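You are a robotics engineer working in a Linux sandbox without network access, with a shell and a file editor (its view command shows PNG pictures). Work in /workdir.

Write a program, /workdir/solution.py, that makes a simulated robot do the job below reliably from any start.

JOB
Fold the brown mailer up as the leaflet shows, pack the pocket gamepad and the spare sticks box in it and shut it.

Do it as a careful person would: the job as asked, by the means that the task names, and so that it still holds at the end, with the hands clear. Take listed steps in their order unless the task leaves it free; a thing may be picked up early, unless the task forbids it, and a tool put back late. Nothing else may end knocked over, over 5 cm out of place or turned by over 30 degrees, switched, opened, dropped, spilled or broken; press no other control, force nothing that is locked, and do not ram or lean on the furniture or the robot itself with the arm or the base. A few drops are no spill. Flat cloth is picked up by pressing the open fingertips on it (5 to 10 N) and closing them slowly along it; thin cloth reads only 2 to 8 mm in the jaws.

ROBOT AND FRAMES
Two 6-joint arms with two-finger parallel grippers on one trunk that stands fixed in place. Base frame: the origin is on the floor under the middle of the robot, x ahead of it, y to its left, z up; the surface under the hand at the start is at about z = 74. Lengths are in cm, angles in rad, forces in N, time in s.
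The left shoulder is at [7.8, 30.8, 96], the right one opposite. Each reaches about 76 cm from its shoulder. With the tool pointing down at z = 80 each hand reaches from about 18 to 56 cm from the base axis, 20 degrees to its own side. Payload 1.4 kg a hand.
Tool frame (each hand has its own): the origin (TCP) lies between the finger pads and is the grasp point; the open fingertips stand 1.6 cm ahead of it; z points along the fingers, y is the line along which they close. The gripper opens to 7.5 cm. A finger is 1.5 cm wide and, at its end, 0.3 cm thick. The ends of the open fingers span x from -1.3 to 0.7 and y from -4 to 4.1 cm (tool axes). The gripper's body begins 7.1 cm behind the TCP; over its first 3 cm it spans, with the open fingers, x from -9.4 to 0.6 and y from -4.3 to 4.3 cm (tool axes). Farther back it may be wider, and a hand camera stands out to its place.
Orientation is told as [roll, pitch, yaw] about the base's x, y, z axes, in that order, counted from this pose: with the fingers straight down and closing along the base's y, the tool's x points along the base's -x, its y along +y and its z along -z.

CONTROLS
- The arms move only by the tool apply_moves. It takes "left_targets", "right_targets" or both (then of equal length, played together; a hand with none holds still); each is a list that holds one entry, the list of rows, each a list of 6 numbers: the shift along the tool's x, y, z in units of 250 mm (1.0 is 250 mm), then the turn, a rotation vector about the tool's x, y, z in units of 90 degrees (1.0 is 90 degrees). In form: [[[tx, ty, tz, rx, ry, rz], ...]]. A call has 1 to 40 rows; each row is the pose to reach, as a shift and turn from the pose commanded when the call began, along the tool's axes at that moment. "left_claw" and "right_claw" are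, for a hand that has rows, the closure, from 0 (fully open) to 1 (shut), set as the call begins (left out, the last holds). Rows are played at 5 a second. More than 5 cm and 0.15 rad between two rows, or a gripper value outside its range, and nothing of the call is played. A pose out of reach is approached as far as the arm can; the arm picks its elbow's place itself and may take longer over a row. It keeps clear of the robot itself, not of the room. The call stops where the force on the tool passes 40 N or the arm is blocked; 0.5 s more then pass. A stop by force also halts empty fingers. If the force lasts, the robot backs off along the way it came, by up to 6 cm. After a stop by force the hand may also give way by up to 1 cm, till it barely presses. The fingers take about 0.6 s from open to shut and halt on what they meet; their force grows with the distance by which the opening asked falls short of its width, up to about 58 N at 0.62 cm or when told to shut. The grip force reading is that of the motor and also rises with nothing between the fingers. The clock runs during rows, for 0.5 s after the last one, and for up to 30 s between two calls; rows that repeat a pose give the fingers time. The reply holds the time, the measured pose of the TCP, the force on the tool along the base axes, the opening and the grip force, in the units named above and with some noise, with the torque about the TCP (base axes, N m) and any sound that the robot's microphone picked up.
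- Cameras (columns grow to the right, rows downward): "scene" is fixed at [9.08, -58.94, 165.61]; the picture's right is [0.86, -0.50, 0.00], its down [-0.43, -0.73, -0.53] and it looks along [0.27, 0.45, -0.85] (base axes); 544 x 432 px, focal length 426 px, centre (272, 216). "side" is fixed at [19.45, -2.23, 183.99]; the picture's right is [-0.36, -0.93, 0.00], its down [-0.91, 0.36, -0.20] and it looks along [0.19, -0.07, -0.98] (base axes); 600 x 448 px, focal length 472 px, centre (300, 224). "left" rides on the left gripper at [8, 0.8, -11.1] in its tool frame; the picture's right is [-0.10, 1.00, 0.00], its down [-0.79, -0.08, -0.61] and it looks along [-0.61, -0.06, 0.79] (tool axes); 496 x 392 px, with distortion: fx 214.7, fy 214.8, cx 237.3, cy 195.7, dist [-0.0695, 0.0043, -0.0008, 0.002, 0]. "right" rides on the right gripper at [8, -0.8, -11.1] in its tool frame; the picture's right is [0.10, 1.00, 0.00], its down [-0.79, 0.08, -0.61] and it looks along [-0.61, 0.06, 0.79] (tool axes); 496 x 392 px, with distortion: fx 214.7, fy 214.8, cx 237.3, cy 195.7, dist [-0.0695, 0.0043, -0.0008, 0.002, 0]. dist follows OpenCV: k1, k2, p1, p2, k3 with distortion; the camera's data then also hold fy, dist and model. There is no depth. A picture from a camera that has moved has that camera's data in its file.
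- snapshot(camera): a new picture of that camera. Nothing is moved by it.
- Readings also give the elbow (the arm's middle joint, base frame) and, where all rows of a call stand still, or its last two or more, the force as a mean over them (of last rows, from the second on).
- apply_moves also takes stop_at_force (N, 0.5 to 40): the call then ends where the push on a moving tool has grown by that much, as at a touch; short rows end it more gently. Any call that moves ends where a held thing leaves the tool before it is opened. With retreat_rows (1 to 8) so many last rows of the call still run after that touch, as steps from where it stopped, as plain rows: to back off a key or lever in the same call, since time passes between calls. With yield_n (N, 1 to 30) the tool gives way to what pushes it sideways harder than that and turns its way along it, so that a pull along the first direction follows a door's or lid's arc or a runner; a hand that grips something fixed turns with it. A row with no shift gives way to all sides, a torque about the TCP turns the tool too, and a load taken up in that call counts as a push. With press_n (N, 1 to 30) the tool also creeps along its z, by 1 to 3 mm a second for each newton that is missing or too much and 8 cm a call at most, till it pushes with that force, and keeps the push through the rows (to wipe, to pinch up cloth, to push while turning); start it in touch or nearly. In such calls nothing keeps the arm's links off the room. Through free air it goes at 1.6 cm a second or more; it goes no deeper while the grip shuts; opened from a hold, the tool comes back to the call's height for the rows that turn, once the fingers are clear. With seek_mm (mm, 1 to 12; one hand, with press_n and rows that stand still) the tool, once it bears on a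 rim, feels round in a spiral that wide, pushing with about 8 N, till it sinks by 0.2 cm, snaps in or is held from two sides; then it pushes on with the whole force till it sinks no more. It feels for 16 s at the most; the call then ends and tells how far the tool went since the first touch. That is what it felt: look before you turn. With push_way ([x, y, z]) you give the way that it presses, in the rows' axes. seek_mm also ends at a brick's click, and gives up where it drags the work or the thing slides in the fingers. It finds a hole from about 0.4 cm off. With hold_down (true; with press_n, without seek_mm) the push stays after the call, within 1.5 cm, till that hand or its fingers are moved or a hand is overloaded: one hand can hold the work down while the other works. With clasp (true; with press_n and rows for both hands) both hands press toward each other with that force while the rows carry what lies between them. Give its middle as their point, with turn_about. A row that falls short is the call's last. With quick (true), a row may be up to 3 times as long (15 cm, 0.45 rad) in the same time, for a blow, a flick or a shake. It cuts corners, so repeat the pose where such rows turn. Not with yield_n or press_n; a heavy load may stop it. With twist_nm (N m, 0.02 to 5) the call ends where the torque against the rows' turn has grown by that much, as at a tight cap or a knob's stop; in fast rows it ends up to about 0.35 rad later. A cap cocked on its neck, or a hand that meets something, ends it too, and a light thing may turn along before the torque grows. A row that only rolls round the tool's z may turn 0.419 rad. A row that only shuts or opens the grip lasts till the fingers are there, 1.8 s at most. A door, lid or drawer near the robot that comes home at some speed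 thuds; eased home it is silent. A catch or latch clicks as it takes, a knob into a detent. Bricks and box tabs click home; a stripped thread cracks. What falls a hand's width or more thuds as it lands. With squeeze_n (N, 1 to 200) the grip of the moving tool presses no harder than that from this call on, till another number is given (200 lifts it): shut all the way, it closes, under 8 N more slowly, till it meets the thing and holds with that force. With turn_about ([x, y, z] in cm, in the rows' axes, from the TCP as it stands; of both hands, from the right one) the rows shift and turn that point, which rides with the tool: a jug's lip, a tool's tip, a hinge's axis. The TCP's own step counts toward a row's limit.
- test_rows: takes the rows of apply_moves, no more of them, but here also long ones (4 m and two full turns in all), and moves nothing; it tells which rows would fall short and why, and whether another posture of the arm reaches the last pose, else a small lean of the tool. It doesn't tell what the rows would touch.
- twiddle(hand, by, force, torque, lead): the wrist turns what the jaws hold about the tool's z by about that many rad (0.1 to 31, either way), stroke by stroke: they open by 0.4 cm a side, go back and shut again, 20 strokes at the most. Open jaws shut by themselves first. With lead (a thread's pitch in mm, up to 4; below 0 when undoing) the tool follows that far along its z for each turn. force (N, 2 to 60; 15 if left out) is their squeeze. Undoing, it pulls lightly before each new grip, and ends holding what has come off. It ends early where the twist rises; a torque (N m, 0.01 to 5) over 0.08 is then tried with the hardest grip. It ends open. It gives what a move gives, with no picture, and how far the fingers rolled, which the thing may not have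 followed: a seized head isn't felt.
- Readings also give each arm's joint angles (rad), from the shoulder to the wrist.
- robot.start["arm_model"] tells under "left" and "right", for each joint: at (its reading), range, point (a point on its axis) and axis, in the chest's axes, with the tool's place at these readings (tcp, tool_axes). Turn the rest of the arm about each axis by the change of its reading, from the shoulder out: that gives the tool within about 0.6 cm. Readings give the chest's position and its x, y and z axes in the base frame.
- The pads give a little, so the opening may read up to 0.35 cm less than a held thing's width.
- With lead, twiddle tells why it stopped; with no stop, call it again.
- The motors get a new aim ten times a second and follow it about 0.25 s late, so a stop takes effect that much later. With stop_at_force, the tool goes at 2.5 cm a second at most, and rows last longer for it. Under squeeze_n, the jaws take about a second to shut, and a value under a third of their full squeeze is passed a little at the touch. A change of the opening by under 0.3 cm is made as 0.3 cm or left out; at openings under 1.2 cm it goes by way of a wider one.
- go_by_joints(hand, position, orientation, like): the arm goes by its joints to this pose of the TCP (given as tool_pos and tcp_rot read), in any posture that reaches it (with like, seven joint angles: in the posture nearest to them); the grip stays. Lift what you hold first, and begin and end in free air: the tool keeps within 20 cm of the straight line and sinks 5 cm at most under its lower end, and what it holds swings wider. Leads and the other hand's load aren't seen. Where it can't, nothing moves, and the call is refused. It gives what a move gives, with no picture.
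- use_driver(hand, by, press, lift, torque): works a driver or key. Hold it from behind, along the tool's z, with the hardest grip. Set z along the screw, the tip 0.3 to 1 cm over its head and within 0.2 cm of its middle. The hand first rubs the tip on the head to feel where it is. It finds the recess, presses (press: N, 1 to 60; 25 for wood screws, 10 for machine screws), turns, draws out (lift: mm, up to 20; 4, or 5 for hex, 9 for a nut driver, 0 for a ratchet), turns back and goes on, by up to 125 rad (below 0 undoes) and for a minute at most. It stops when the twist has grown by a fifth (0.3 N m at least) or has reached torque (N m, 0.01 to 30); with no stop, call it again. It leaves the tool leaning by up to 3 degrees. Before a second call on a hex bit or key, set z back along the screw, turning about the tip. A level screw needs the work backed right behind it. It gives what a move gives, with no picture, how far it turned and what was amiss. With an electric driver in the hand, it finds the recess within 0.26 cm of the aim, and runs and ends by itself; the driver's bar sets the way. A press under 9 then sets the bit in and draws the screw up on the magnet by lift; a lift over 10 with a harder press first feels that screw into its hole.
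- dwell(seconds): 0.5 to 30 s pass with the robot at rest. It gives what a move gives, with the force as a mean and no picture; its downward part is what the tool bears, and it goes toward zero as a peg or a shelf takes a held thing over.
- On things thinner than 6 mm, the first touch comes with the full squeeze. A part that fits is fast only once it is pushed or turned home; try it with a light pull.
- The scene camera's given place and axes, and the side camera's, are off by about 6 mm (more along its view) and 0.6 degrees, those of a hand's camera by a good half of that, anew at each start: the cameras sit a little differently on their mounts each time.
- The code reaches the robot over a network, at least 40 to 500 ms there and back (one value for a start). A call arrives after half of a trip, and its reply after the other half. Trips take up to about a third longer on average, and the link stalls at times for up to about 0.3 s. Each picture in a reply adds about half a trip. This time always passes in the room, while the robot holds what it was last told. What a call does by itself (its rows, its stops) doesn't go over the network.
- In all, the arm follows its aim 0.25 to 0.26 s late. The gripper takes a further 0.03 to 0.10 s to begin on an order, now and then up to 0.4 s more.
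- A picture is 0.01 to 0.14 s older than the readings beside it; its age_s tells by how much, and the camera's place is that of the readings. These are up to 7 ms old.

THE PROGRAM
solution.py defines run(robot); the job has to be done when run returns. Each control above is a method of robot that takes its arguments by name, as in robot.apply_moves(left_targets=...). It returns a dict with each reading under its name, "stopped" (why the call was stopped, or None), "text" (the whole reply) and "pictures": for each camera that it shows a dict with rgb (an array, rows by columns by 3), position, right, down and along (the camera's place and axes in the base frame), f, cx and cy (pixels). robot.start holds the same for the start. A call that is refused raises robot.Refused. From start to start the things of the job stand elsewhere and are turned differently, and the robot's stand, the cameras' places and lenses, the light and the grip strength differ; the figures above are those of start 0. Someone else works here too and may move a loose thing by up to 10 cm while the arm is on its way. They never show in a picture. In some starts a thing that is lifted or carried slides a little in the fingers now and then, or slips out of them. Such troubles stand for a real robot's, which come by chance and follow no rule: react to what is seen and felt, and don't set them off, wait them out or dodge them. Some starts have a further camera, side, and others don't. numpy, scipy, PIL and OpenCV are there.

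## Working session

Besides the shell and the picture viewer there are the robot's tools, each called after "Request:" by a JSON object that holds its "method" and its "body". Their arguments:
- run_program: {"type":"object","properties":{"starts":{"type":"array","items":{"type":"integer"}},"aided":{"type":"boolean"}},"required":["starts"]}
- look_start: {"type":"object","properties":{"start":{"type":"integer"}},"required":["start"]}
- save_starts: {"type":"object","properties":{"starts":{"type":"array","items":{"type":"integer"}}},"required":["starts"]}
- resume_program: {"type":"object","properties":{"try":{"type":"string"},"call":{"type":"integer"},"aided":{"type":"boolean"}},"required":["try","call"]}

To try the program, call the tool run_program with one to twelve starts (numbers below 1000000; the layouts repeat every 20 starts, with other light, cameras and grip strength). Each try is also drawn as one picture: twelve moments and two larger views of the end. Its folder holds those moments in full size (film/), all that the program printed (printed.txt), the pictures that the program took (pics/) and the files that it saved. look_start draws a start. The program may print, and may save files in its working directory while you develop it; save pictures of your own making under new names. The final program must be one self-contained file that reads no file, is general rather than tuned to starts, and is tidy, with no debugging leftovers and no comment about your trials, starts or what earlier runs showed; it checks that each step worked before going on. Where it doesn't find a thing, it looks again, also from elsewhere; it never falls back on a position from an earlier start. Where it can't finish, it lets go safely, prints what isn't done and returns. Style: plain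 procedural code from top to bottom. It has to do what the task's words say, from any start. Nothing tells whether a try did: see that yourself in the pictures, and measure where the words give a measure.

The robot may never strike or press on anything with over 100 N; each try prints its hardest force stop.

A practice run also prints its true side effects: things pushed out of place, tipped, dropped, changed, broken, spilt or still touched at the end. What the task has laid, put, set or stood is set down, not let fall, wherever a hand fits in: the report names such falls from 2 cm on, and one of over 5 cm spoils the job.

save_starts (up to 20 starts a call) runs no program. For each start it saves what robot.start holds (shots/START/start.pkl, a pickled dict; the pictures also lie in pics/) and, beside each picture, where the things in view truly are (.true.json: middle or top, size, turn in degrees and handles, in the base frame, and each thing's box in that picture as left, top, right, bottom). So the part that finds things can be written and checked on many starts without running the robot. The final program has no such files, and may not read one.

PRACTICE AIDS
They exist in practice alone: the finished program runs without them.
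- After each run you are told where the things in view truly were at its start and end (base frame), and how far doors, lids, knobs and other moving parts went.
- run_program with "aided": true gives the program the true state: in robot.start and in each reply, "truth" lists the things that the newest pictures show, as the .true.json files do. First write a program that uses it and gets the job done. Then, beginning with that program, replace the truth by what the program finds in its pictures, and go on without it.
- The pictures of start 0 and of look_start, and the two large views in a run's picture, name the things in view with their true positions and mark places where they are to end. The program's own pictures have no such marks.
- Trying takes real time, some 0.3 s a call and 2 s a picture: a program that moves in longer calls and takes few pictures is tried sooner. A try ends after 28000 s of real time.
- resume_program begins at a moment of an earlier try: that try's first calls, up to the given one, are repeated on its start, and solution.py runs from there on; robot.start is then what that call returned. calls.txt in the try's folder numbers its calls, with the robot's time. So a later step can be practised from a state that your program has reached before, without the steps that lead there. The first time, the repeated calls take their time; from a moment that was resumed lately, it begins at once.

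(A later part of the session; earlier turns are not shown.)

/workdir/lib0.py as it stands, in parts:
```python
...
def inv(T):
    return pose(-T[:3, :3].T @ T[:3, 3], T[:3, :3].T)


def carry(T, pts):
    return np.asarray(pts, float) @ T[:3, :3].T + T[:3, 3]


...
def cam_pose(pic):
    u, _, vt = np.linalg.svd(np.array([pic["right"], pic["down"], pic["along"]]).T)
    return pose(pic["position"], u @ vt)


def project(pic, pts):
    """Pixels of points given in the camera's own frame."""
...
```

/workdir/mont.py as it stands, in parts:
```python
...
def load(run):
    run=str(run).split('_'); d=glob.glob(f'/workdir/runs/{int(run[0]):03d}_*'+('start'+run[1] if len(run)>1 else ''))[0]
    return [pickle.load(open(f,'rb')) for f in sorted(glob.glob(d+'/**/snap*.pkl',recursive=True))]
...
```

View /workdir/t/a.png

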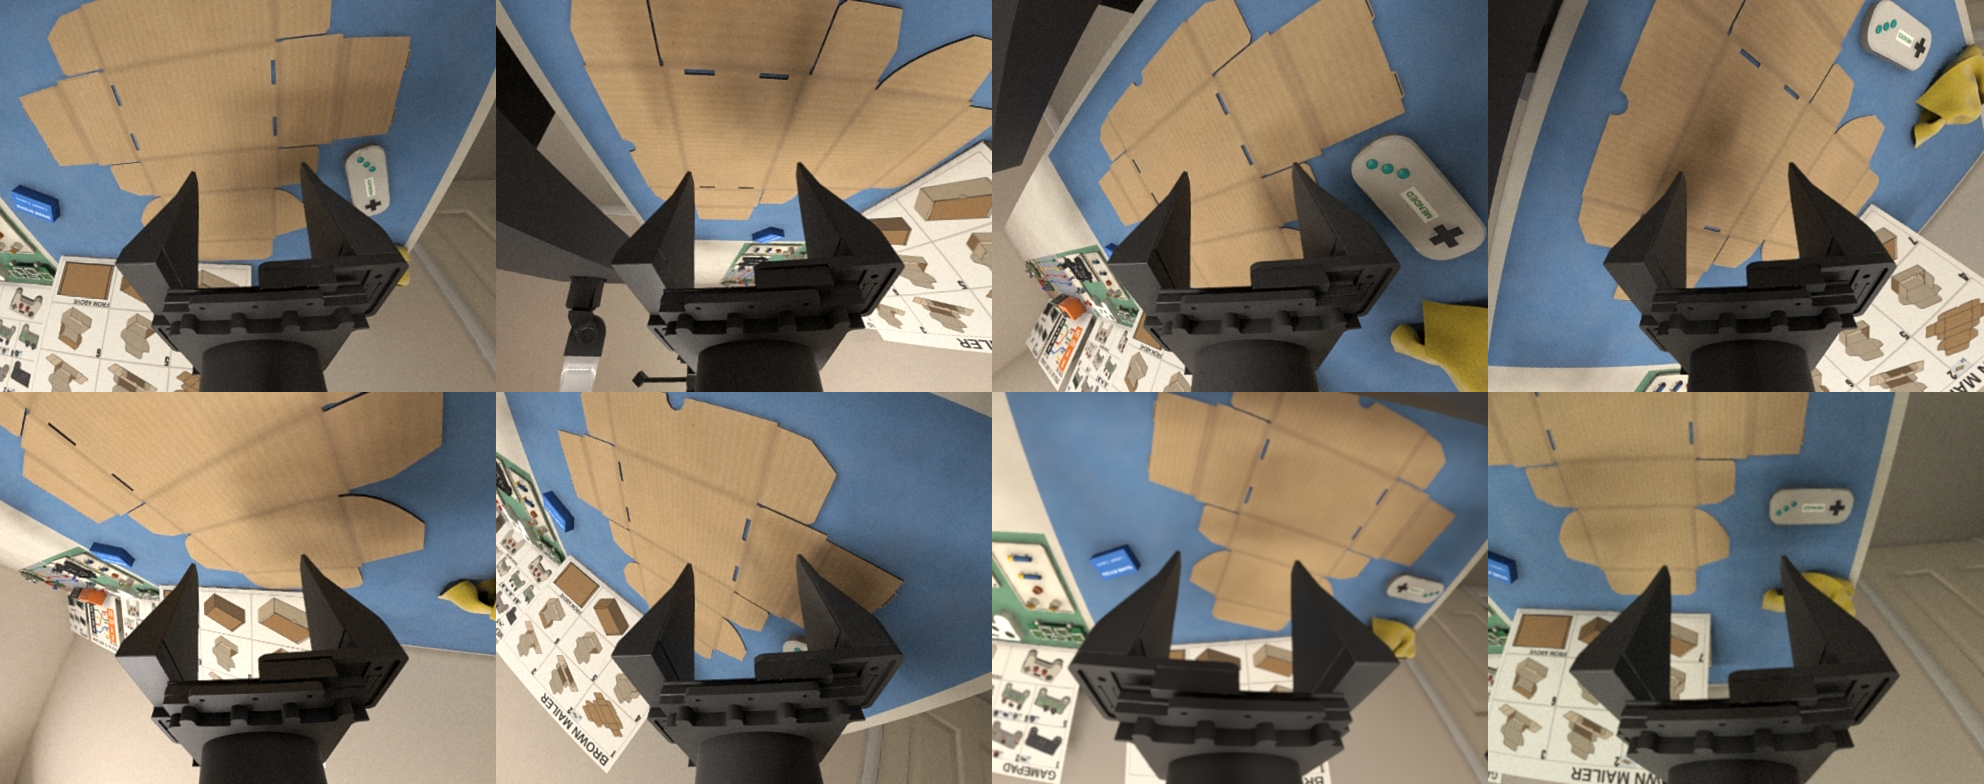

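```bash
cd /workdir && grep -A6 "^def tool" runs/005_start12/solution.py; head -32 runs/005_start12/printed.txt | cut -c1-160; cat > t/col.py <<'E'
import sys; sys.path.insert(0,'/workdir'); sys.path.insert(0,'/workdir/t')
import pickle,json,cv2,numpy as np
from lib0 import *
np.set_printoptions(precision=2,suppress=True,linewidth=200)
for i in range(20):
    r=pickle.load(open(f'/workdir/shots/{i}/start.pkl','rb'))
    for c in ('left','right','side'):
        pic=r['pictures'][c]; T={t['name']:t for t in json.load(open(f'/workdir/shots/{i}/pics/000_{c}.true.json'))['things']}
        im=pic['rgb'].astype(float); f=np.log((im[...,0]+8)/(im[...,2]+8)); g=np.log((im[...,1]+8)/np.sqrt((im[...,0]+8)*(im[...,2]+8)))
        m=f<-0.3; s='%2d %5s mat %s f%.2f g%.2f'%(i,c,np.median(im[m],0) if m.sum()>500 else None,np.median(f[m]) if m.sum()>500 else 0,np.median(g[m]) if m.sum()>500 else 0)
        for n in ('brown mailer','pocket gamepad','spare sticks box'):
            if n in T:
                t=T[n]
                if n=='brown mailer':
                    uv=project(pic,carry(inv(cam_pose(pic)),t['centre'])); b=np.r_[uv-8,uv+8].astype(int)
                else: b=np.array(t['box']); cx,cy=(b[:2]+b[2:])/2; w,h=(b[2:]-b[:2])/4; b=np.array([cx-w,cy-h,cx+w,cy+h]).astype(int)
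                if b.min()<0 or b[2]>=im.shape[1] or b[3]>=im.shape[0]: continue
                sl=np.s_[b[1]:b[3]+1,b[0]:b[2]+1]
                s+=' | %s %s f%.2f g%.2f'%(n[:3],np.median(im[sl].reshape(-1,3),0).astype(int),np.median(f[sl]),np.median(g[sl]))
        if c!='side' or i%4==0: print(s)
E
python3 t/col.py 2>/dev/null
```

```text
def tool(tip, yaw=0, pitch=0, roll=0):
    """A tool pose with the fingertips at a point."""
    R = rot("z", yaw) @ rot("y", pitch) @ rot("x", roll) @ DOWN
    return pose(np.asarray(tip, float) - R @ TIP, R)


import pickle, base64, zlib
271 [ 0.16 -1.    0.83 -0.36 -0.26 -0.44]
236 [-0.27  0.98 -0.76  0.68  0.59  0.41]
198 [ 0.01 -1.18  0.99 -0.88  0.38 -0.7 ]
214 [ 0.33 -0.86  0.68 -0.81 -0.52 -0.32]
196 [-0.    0.83 -0.34  0.47  0.29  0.18]
275 [ 0.25  0.69 -0.57  0.46  0.48 -0.46]
262 [ 0.26 -0.74  0.61 -0.06  0.14 -0.23]
227 [-0.11  1.03 -0.81  0.69  0.72  0.5 ]
195 [ 0.14 -1.06  0.82 -0.81  0.63 -0.21]
224 [ 0.19  1.12 -0.51  0.39 -0.34 -0.04]
159 [-0.44  1.02 -0.43  0.2   0.21  0.34]
268 [ 0.21  0.79 -0.3  -0.08  0.46 -0.27]
[[ 0.51  0.82  0.14 -0.32  0.09  0.04]
 [-0.29  0.6  -0.51  0.61  1.09  0.08]
 [ 0.51 -1.11 -0.22 -0.14 -0.82  0.89]
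 [-0.82 -0.41  0.86 -0.35 -0.17 -0.35]
 [-0.44  0.31  0.29  0.71 -0.14 -0.53]
 [ 0.2   0.37 -0.21  0.16  0.06 -0.19]
 [ 0.18 -0.9   0.33  0.02  0.42 -0.07]
 [ 0.64 -0.79 -0.33  0.28  0.47  0.35]
 [ 0.02  0.47 -0.16  0.25 -0.95 -0.56]
 [-0.44  0.81  0.19  0.18  0.21 -0.62]
 [-0.35  0.79  0.09 -0.53 -0.16  0.18]
 [ 0.06 -0.05 -0.25  0.18  0.02  0.7 ]]
{'left': array([-0.7 ,  0.38,  0.35,  0.02, -3.11, -2.47,  0.  ,  0.02,  0.09,  0.57,  0.51,  0.1 ,  0.17,  0.07,  0.03,  0.02,  0.03,  0.03,  0.43,  0.2 ,  0.3
        0.03,  0.  ,  0.02]), 'right': array([ 0.24,  0.16, -0.24, -0.39,  1.2 ,  2.5 ,  0.  ,  0.01,  0.08,  0.54,  0.64,  0.1 ,  0.17,  0.07,  0.03,  0.01,  0
        0.01,  0.  , -0.01])} [[ 1.   -0.04  0.   32.35]
 [ 0.04  1.    0.   -0.7 ]
 [ 0.    0.    1.   74.  ]
 [ 0.    0.    0.    1.  ]] {'left': array([[ -0.09,  -0.79,  -0.61,   8.23],
       [  1.  ,  -0.07,  -0.06,   0.06],
       [  0.01,  -0.61,   0.79, -11.61],
 0  left mat [ 98. 128. 163.] f-0.48 g0.01 | poc [219 212 201] f0.08 g0.01
 0 right mat [ 80. 105. 137.] f-0.50 g0.00 | spa [29 50 85] f-0.87 g-0.01
 0  side mat [ 79. 100. 131.] f-0.47 g-0.01 | bro [164 132  99] f0.47 g0.03 | poc [181 170 161] f0.10 g-0.01 | spa [ 75 116 187] f-0.84 g-0.02
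```

```bash
cd /workdir && ls && wc -l src/*.py && cat src/arm.py
```

```text
__pycache__
geo.py
lib0.py
m.sh
mk.sh
mock.py
mont.py
pics
plan.py
pr.sh
runs
shots
solution.py
src
st.py
start0
t
   296 src/arm.py
   135 src/base.py
    52 src/calib.py
    23 src/cam.py
    92 src/dbg.py
    22 src/e10.py
    27 src/e11.py
    36 src/e12.py
    25 src/e13.py
    13 src/e14.py
    22 src/e15.py
    18 src/e16.py
    33 src/e17.py
    12 src/e18.py
    11 src/e19.py
    30 src/e2.py
    16 src/e20.py
    51 src/e21.py
    41 src/e22.py
    22 src/e23.py
    13 src/e24.py
    38 src/e25.py
    35 src/e3.py
    39 src/e4.py
    41 src/e5.py
    41 src/e6.py
    30 src/e7.py
    22 src/e8.py
    53 src/e9.py
    46 src/fit0.py
   443 src/job.py
   287 src/job_old1.py
   414 src/job_v1.py
    70 src/model.py
     3 src/saved.py
  2552 total
import numpy as np
import cv2
from scipy.spatial.transform import Rotation

HANDS = ("left", "right")
SIDE = {"left": 1, "right": -1}
DOWN = np.diag([-1.0, 1.0, -1.0])
TIP = np.array([0.0, 0.0, 1.6])
JOINTS = [0, 1, 3, 4, 5, 6]
STIFFNESS = np.array([60.0, 62, 60, 10, 10, 9])
TABLE = 74.0
S = {}


class GiveUp(Exception):
    pass


def expm(v):
    return cv2.Rodrigues(np.asarray(v, float))[0]


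def rotvec(R):
    return Rotation.from_matrix(R).as_rotvec()


def rot(axis, deg):
    return expm(np.eye(3)["xyz".index(axis)] * np.radians(deg))


def pose(p=(0, 0, 0), R=np.eye(3)):
    T = np.eye(4)
    T[:3, :3] = R
    T[:3, 3] = p
    return T


def inv(T):
    return pose(-T[:3, :3].T @ T[:3, 3], T[:3, :3].T)


def carry(T, pts):
    return np.asarray(pts, float) @ T[:3, :3].T + T[:3, 3]


def square(R):
    u, _, vt = np.linalg.svd(R)
    return u @ vt


def read_pose(r, hand):
    return pose(r[hand + "_tool_pos"], Rotation.from_euler("xyz", r[hand + "_tcp_rot"]).as_matrix() @ DOWN)


def fk(hand, q):
    """Tool pose, joint points and joint axes of the ideal arm."""
    m = S["arm"][hand]
    T = pose(S["chest"])
    pts, axes = [], []
    for k in range(6):
        p, a = m["point"][k], m["axis"][k]
        pts.append(T[:3, :3] @ p + T[:3, 3])
        axes.append(T[:3, :3] @ a)
        R = expm(a * (q[k] - m["at"][k]))
        T = T @ pose(p - R @ p, R)
    return T @ m["tool"], np.array(pts), np.array(axes)


def ik(hand, goal, q0=None, spare=0.0):
    """Joint angles of the ideal arm for a tool pose, and how far they miss it. spare is kept from each joint's ends. Where
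    the pose can't be had, the fingertips get there and the hand leans otherwise, which up to 17 degrees is no miss."""
    low, high = S["arm"][hand]["range"].T + np.radians(spare) * np.array([[1], [-1]])
    if q0 is None:
        w = carry(goal, [-4.4, 0, -16.6]) - S["chest"] - S["arm"][hand]["point"][0]
        q0 = [-SIDE[hand] * np.arctan2(w[1], w[0]), 0.6, 1.7, 0.5, 1.57, 0.0]
    q = np.clip(q0, low, high)
    for _ in range(60):
        T, pts, axes = fk(hand, q)
        tip = carry(T, TIP)
        e = np.r_[carry(goal, TIP) - tip, 4 * rotvec(goal[:3, :3] @ T[:3, :3].T)]
        J = np.vstack([np.cross(axes, tip - pts).T, 4 * axes.T])
        for _ in range(2):
            d = np.linalg.solve(J.T @ J + 0.3 * np.eye(6), J.T @ e)
            J[:, ((q <= low) & (d < 0)) | ((q >= high) & (d > 0))] = 0
        if np.abs(d).max() < 1e-4:
            break
        q = np.clip(q + d * min(1, 0.4 / np.abs(d).max()), low, high)
    return q, np.linalg.norm(e[:3]) + 3 * max(0, np.linalg.norm(e[3:]) - 1.2)


def weight_torques(hand, q):
    T, p, a = fk(hand, q)
    places = np.array([p[0], (p[1] + p[2]) / 2, (p[2] + p[3]) / 2, (p[3] + p[4]) / 2, carry(T, [-4.4, 0, -15]), carry(T, [-3.5, 0, -9])])
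    kg = np.array([0, 1.4, 1.0, 0.45, 0.4, 0.65])
    levers = np.array([kg[j:] @ (places[j:] - p[j]) for j in range(6)]) / 100
    return np.sum(a * np.cross(levers, [0, 0, -9.81]), 1)


# An arm's errors: joint offsets, sag per N m, backlash (all in degrees), shift and turn of its foot, turn of its camera.
ERROR_MEAN = np.r_[np.zeros(6), 0, 0.05, 0.08, 0.5, 0.6, 0.1, 0.17, 0.06, 0.03, 0.01, 0.05, 0.02, np.zeros(12)]
ERROR_SPREAD = np.r_[1, 1, 1, 2, 3, 3, 0.01, 0.05, 0.08, 0.12, 0.25, 0.1, [0.04] * 6, [0.7] * 3, [0.5] * 3, [0.4] * 3, [0.05] * 3]


def joint_errors(hand, q, lean, p):
    return np.radians(p[:6] + p[6:12] * weight_torques(hand, q) + p[12:18] * lean)


def foot_error(p):
    at = np.array([30.0, 0, 75])
    R = expm(np.radians(p[21:24]))
    return pose(at + p[18:21] - R @ at, R)


def true_pose(hand, q, lean=0.0, p=None):
    """Where the tool truly is at these joint readings; lean is the side of the backlash that each joint is on."""
    p = S["errors"][hand] if p is None else p
    return foot_error(p) @ fk(hand, q + joint_errors(hand, q, lean, p))[0]


def joints_for(hand, T, q0=None):
    """The joint readings at which the tool truly is at T."""
    p = S["errors"][hand]
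    q, miss = ik(hand, inv(foot_error(p)) @ T, q0, np.array([3, 3, 22, 11, 7, 7]))
    return q - joint_errors(hand, q, 0.0, p), miss


def joints(hand):
    return np.array(S["reply"][hand + "_joint angles"])[JOINTS]


def leaning(hand):
    return np.clip((joints(hand) - S["told"][hand]) / np.radians(0.2), -1, 1)


def where(hand):
    """The tool's true pose now. What bends the motors beyond their friction also bends the links."""
    q = joints(hand)
    bent = q - S["told"][hand]
    load = STIFFNESS * (bent - np.clip(bent, -S["drag"][hand], S["drag"][hand]))
    return true_pose(hand, q + np.radians(S["errors"][hand][6:12]) * load, leaning(hand))


def begin(robot):
    r = robot.start
    S.update(robot=robot, chest=np.array(r["chest position"]), reply=r, arm={}, errors={}, told={}, aim={}, goal={}, way={}, drag={}, trim={})
    for h in HANDS:
        m = r["arm_model"][h]
        axes = np.array(m["axis"])[JOINTS]
        S["arm"][h] = dict(at=np.array(m["at"])[JOINTS], point=np.array(m["point"])[JOINTS], range=np.array(m["range"])[JOINTS],
                           axis=axes / np.linalg.norm(axes, axis=1)[:, None], tool=pose(m["tcp"], square(np.array(m["tool_axes"]).T)))
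        S["errors"][h] = ERROR_MEAN.copy()
        S["drag"][h] = np.radians([0.22, 0.85, 0.55, 0.55, 0.42, 0.36])
        start_from_here(h)


def spot(tip, yaw=0, lean=(0, 0), push=(0, 0, 0), step=2.5, finger=0, side=1, frame=None):
    """A waypoint: the place of the fingertips, the hand's turn and its lean toward x and y (degrees), the force that it is to
    push with, and the cm a row on the way there. With finger, the place is that of a point so far along the tool's y. It is
    given in a frame (x, y, yaw) on the table, by default the mailer's; side -1 mirrors it."""
    x, y, turn = S["box"] if frame is None else frame
    w = np.r_[tip, yaw, lean, push, step, finger] * [1, side, 1, side, 1, side, 1, side, 1, 1, side]
    for k in (0, 4, 6):
        w[k:k + 2] = rot("z", turn)[:2, :2] @ w[k:k + 2]
    return w + np.r_[x, y, TABLE, turn, np.zeros(7)]


def attitude(yaw, lean):
    return expm(np.radians([-lean[1], lean[0], 0])) @ rot("z", yaw) @ DOWN


def tool(w):
    R = attitude(w[3], w[4:6])
    return pose(w[:3] - R @ (TIP + [0, w[10], 0]), R)


def turn_and_lean(R):
    tilt = np.cross([0, 0, 1], -R[:, 2])
    tilt *= np.arccos(np.clip(-R[2, 2], -1, 1)) / (np.linalg.norm(tilt) + 1e-9)
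    return np.degrees(rotvec(expm(-tilt) @ R @ DOWN)[2]), np.degrees([tilt[1], -tilt[0]])


def start_from_here(hand):
    S["told"][hand] = S["aim"][hand] = joints(hand)
    S["way"][hand] = np.zeros(6)
    S["trim"][hand] = np.zeros(3)
    T = where(hand)
    yaw, lean = turn_and_lean(T[:3, :3])
    S["goal"][hand] = np.r_[carry(T, TIP), yaw, lean, 0, 0, 0, 2.5, 0]


def jump(hand, w):
    """Go through free air to a waypoint, by the joints."""
    q, miss = joints_for(hand, tool(w))
    if miss > 0.3:
        raise GiveUp("the %s hand can't reach %s" % (hand, w[:3].round()))
    N = fk(hand, q)[0]
    S["reply"] = S["robot"].go_by_joints(
        hand=hand, position=N[:3, 3].tolist(), like=np.insert(q, 2, 0).tolist(),
        orientation=Rotation.from_matrix(N[:3, :3] @ DOWN).as_euler("xyz").tolist())
    S["told"][hand] = S["aim"][hand] = q
    S["way"][hand] = np.zeros(6)
    S["trim"][hand] = np.zeros(3)
    S["goal"][hand] = w


def send(rows, claws, **options):
    """Play rows of joint angles, the same number for each hand."""
    rows = {h: [S["told"][h]] + list(qs) for h, qs in rows.items()}
    total = 0
    while total < len(next(iter(rows.values()))) - 1:
        steps = [inv(fk(h, qs[total])[0]) @ fk(h, qs[total + 1])[0] for h, qs in rows.items()]
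        if any(np.linalg.norm(D[:3, 3]) > 4.9 or np.linalg.norm(rotvec(D[:3, :3])) > 0.147 for D in steps):
            for qs in rows.values():
                qs.insert(total + 1, (qs[total] + qs[total + 1]) / 2)
        else:
            total += 1
    rows = {h: qs[1:] for h, qs in rows.items()}
    for first in range(0, total, 40):
        args = dict(options)
        for h, qs in rows.items():
            back = inv(fk(h, S["told"][h])[0])
            steps = [back @ fk(h, q)[0] for q in qs[first:first + 40]]
            args[h + "_targets"] = [[np.r_[D[:3, 3] / 25, rotvec(D[:3, :3]) / (np.pi / 2)].tolist() for D in steps]]
            if h in claws and first == 0:
                args[h + "_claw"] = float(claws[h])
        S["reply"] = S["robot"].apply_moves(**args)
        S["clicks"] = S.get("clicks", 0) + S["reply"]["text"].count("click")
        for h, qs in rows.items():
            S["told"][h] = qs[first:first + 40][-1]
        short = [line for line in S["reply"]["text"].split("\n") if "out of reach" in line]
        if S["reply"]["stopped"] or short:
            print("move cut short:", S["reply"]["stopped"] or short[0])
            for h in HANDS if S["reply"]["stopped"] else rows:
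                start_from_here(h)
            return False
    return True


def move(paths, claws={}, rest=0, again=2, **options):
    """Take each hand through its list of waypoints. The joints are soft, so each is told more than it should do: by what
    the push will bend it, and by its friction."""
    count = max(len(p) for p in paths.values())
    ways = {h: [S["goal"][h]] + list(p) + [p[-1]] * (count - len(p)) for h, p in paths.items()}
    rows = {h: [] for h in paths}
    for i in range(count):
        parts = 1
        for w in ways.values():
            d = w[i + 1] - w[i]
            parts = max(parts, np.linalg.norm(d[:3]) / w[i + 1][9], np.linalg.norm(d[3:6]) / 7.5, np.linalg.norm(d[6:9]) / 4)
        for h, w in ways.items():
            for t in np.linspace(0, 1, int(np.ceil(parts - 0.05)) + 1)[1:]:
                goal = w[i] + t * (w[i + 1] - w[i])
                q, miss = joints_for(h, pose(S["trim"][h]) @ tool(goal), S["aim"][h])
                if miss > 0.5:
                    raise GiveUp("the %s hand can't reach %s" % (h, goal[:3].round()))
                T, points, axes = fk(h, q)
                q = q + np.cross(axes, carry(T, TIP + [0, goal[10], 0]) - points) @ goal[6:9] / 100 * (1 / STIFFNESS + np.radians(S["errors"][h][6:12]))
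                S["way"][h] = np.clip(S["way"][h] + (q - S["aim"][h]) / np.radians(0.08), -1, 1)
                S["aim"][h], S["goal"][h] = q, goal
                q = q + S["way"][h] * (S["drag"][h] + np.radians(S["errors"][h][12:18]))
                rows[h].append(np.clip(q, *(S["arm"][h]["range"].T + [[0.01], [-0.01]])))
    goals = dict(S["goal"])
    done = send({h: qs + [qs[-1]] * rest for h, qs in rows.items()}, claws, **options)
    if not done and again and "left the tool" in (S["reply"]["stopped"] or ""):
        return move({h: [w] for h, w in goals.items()}, claws, rest, again - 1, **options)
    return done


def tip_at(hand):
    """Where the point between the fingertips truly is, in the mailer's frame."""
    return carry(inv(flat_pose(*S["box"])) @ where(hand), TIP + [0, S["goal"][hand][10], 0])


def flat_pose(x, y, yaw):
    return pose([x, y, TABLE], rot("z", yaw))


def off_goal(hand):
    return carry(where(hand), TIP + [0, S["goal"][hand][10], 0]) - S["goal"][hand][:3]


def trim(hand, axes=(1, 1, 1)):
    """Make up, from now on, for what the free hand falls short of its goal."""
    S["trim"][hand] = np.clip(S["trim"][hand] - off_goal(hand) * axes, -0.8, 0.8)


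def claw(width):
    return float(np.clip(1 - width / 7.5, 0, 1))


def opening(hand):
    return S["reply"][hand + "_opening"]


def dirs(deg):
    return np.cos(np.radians(deg)), np.sin(np.radians(deg))
```

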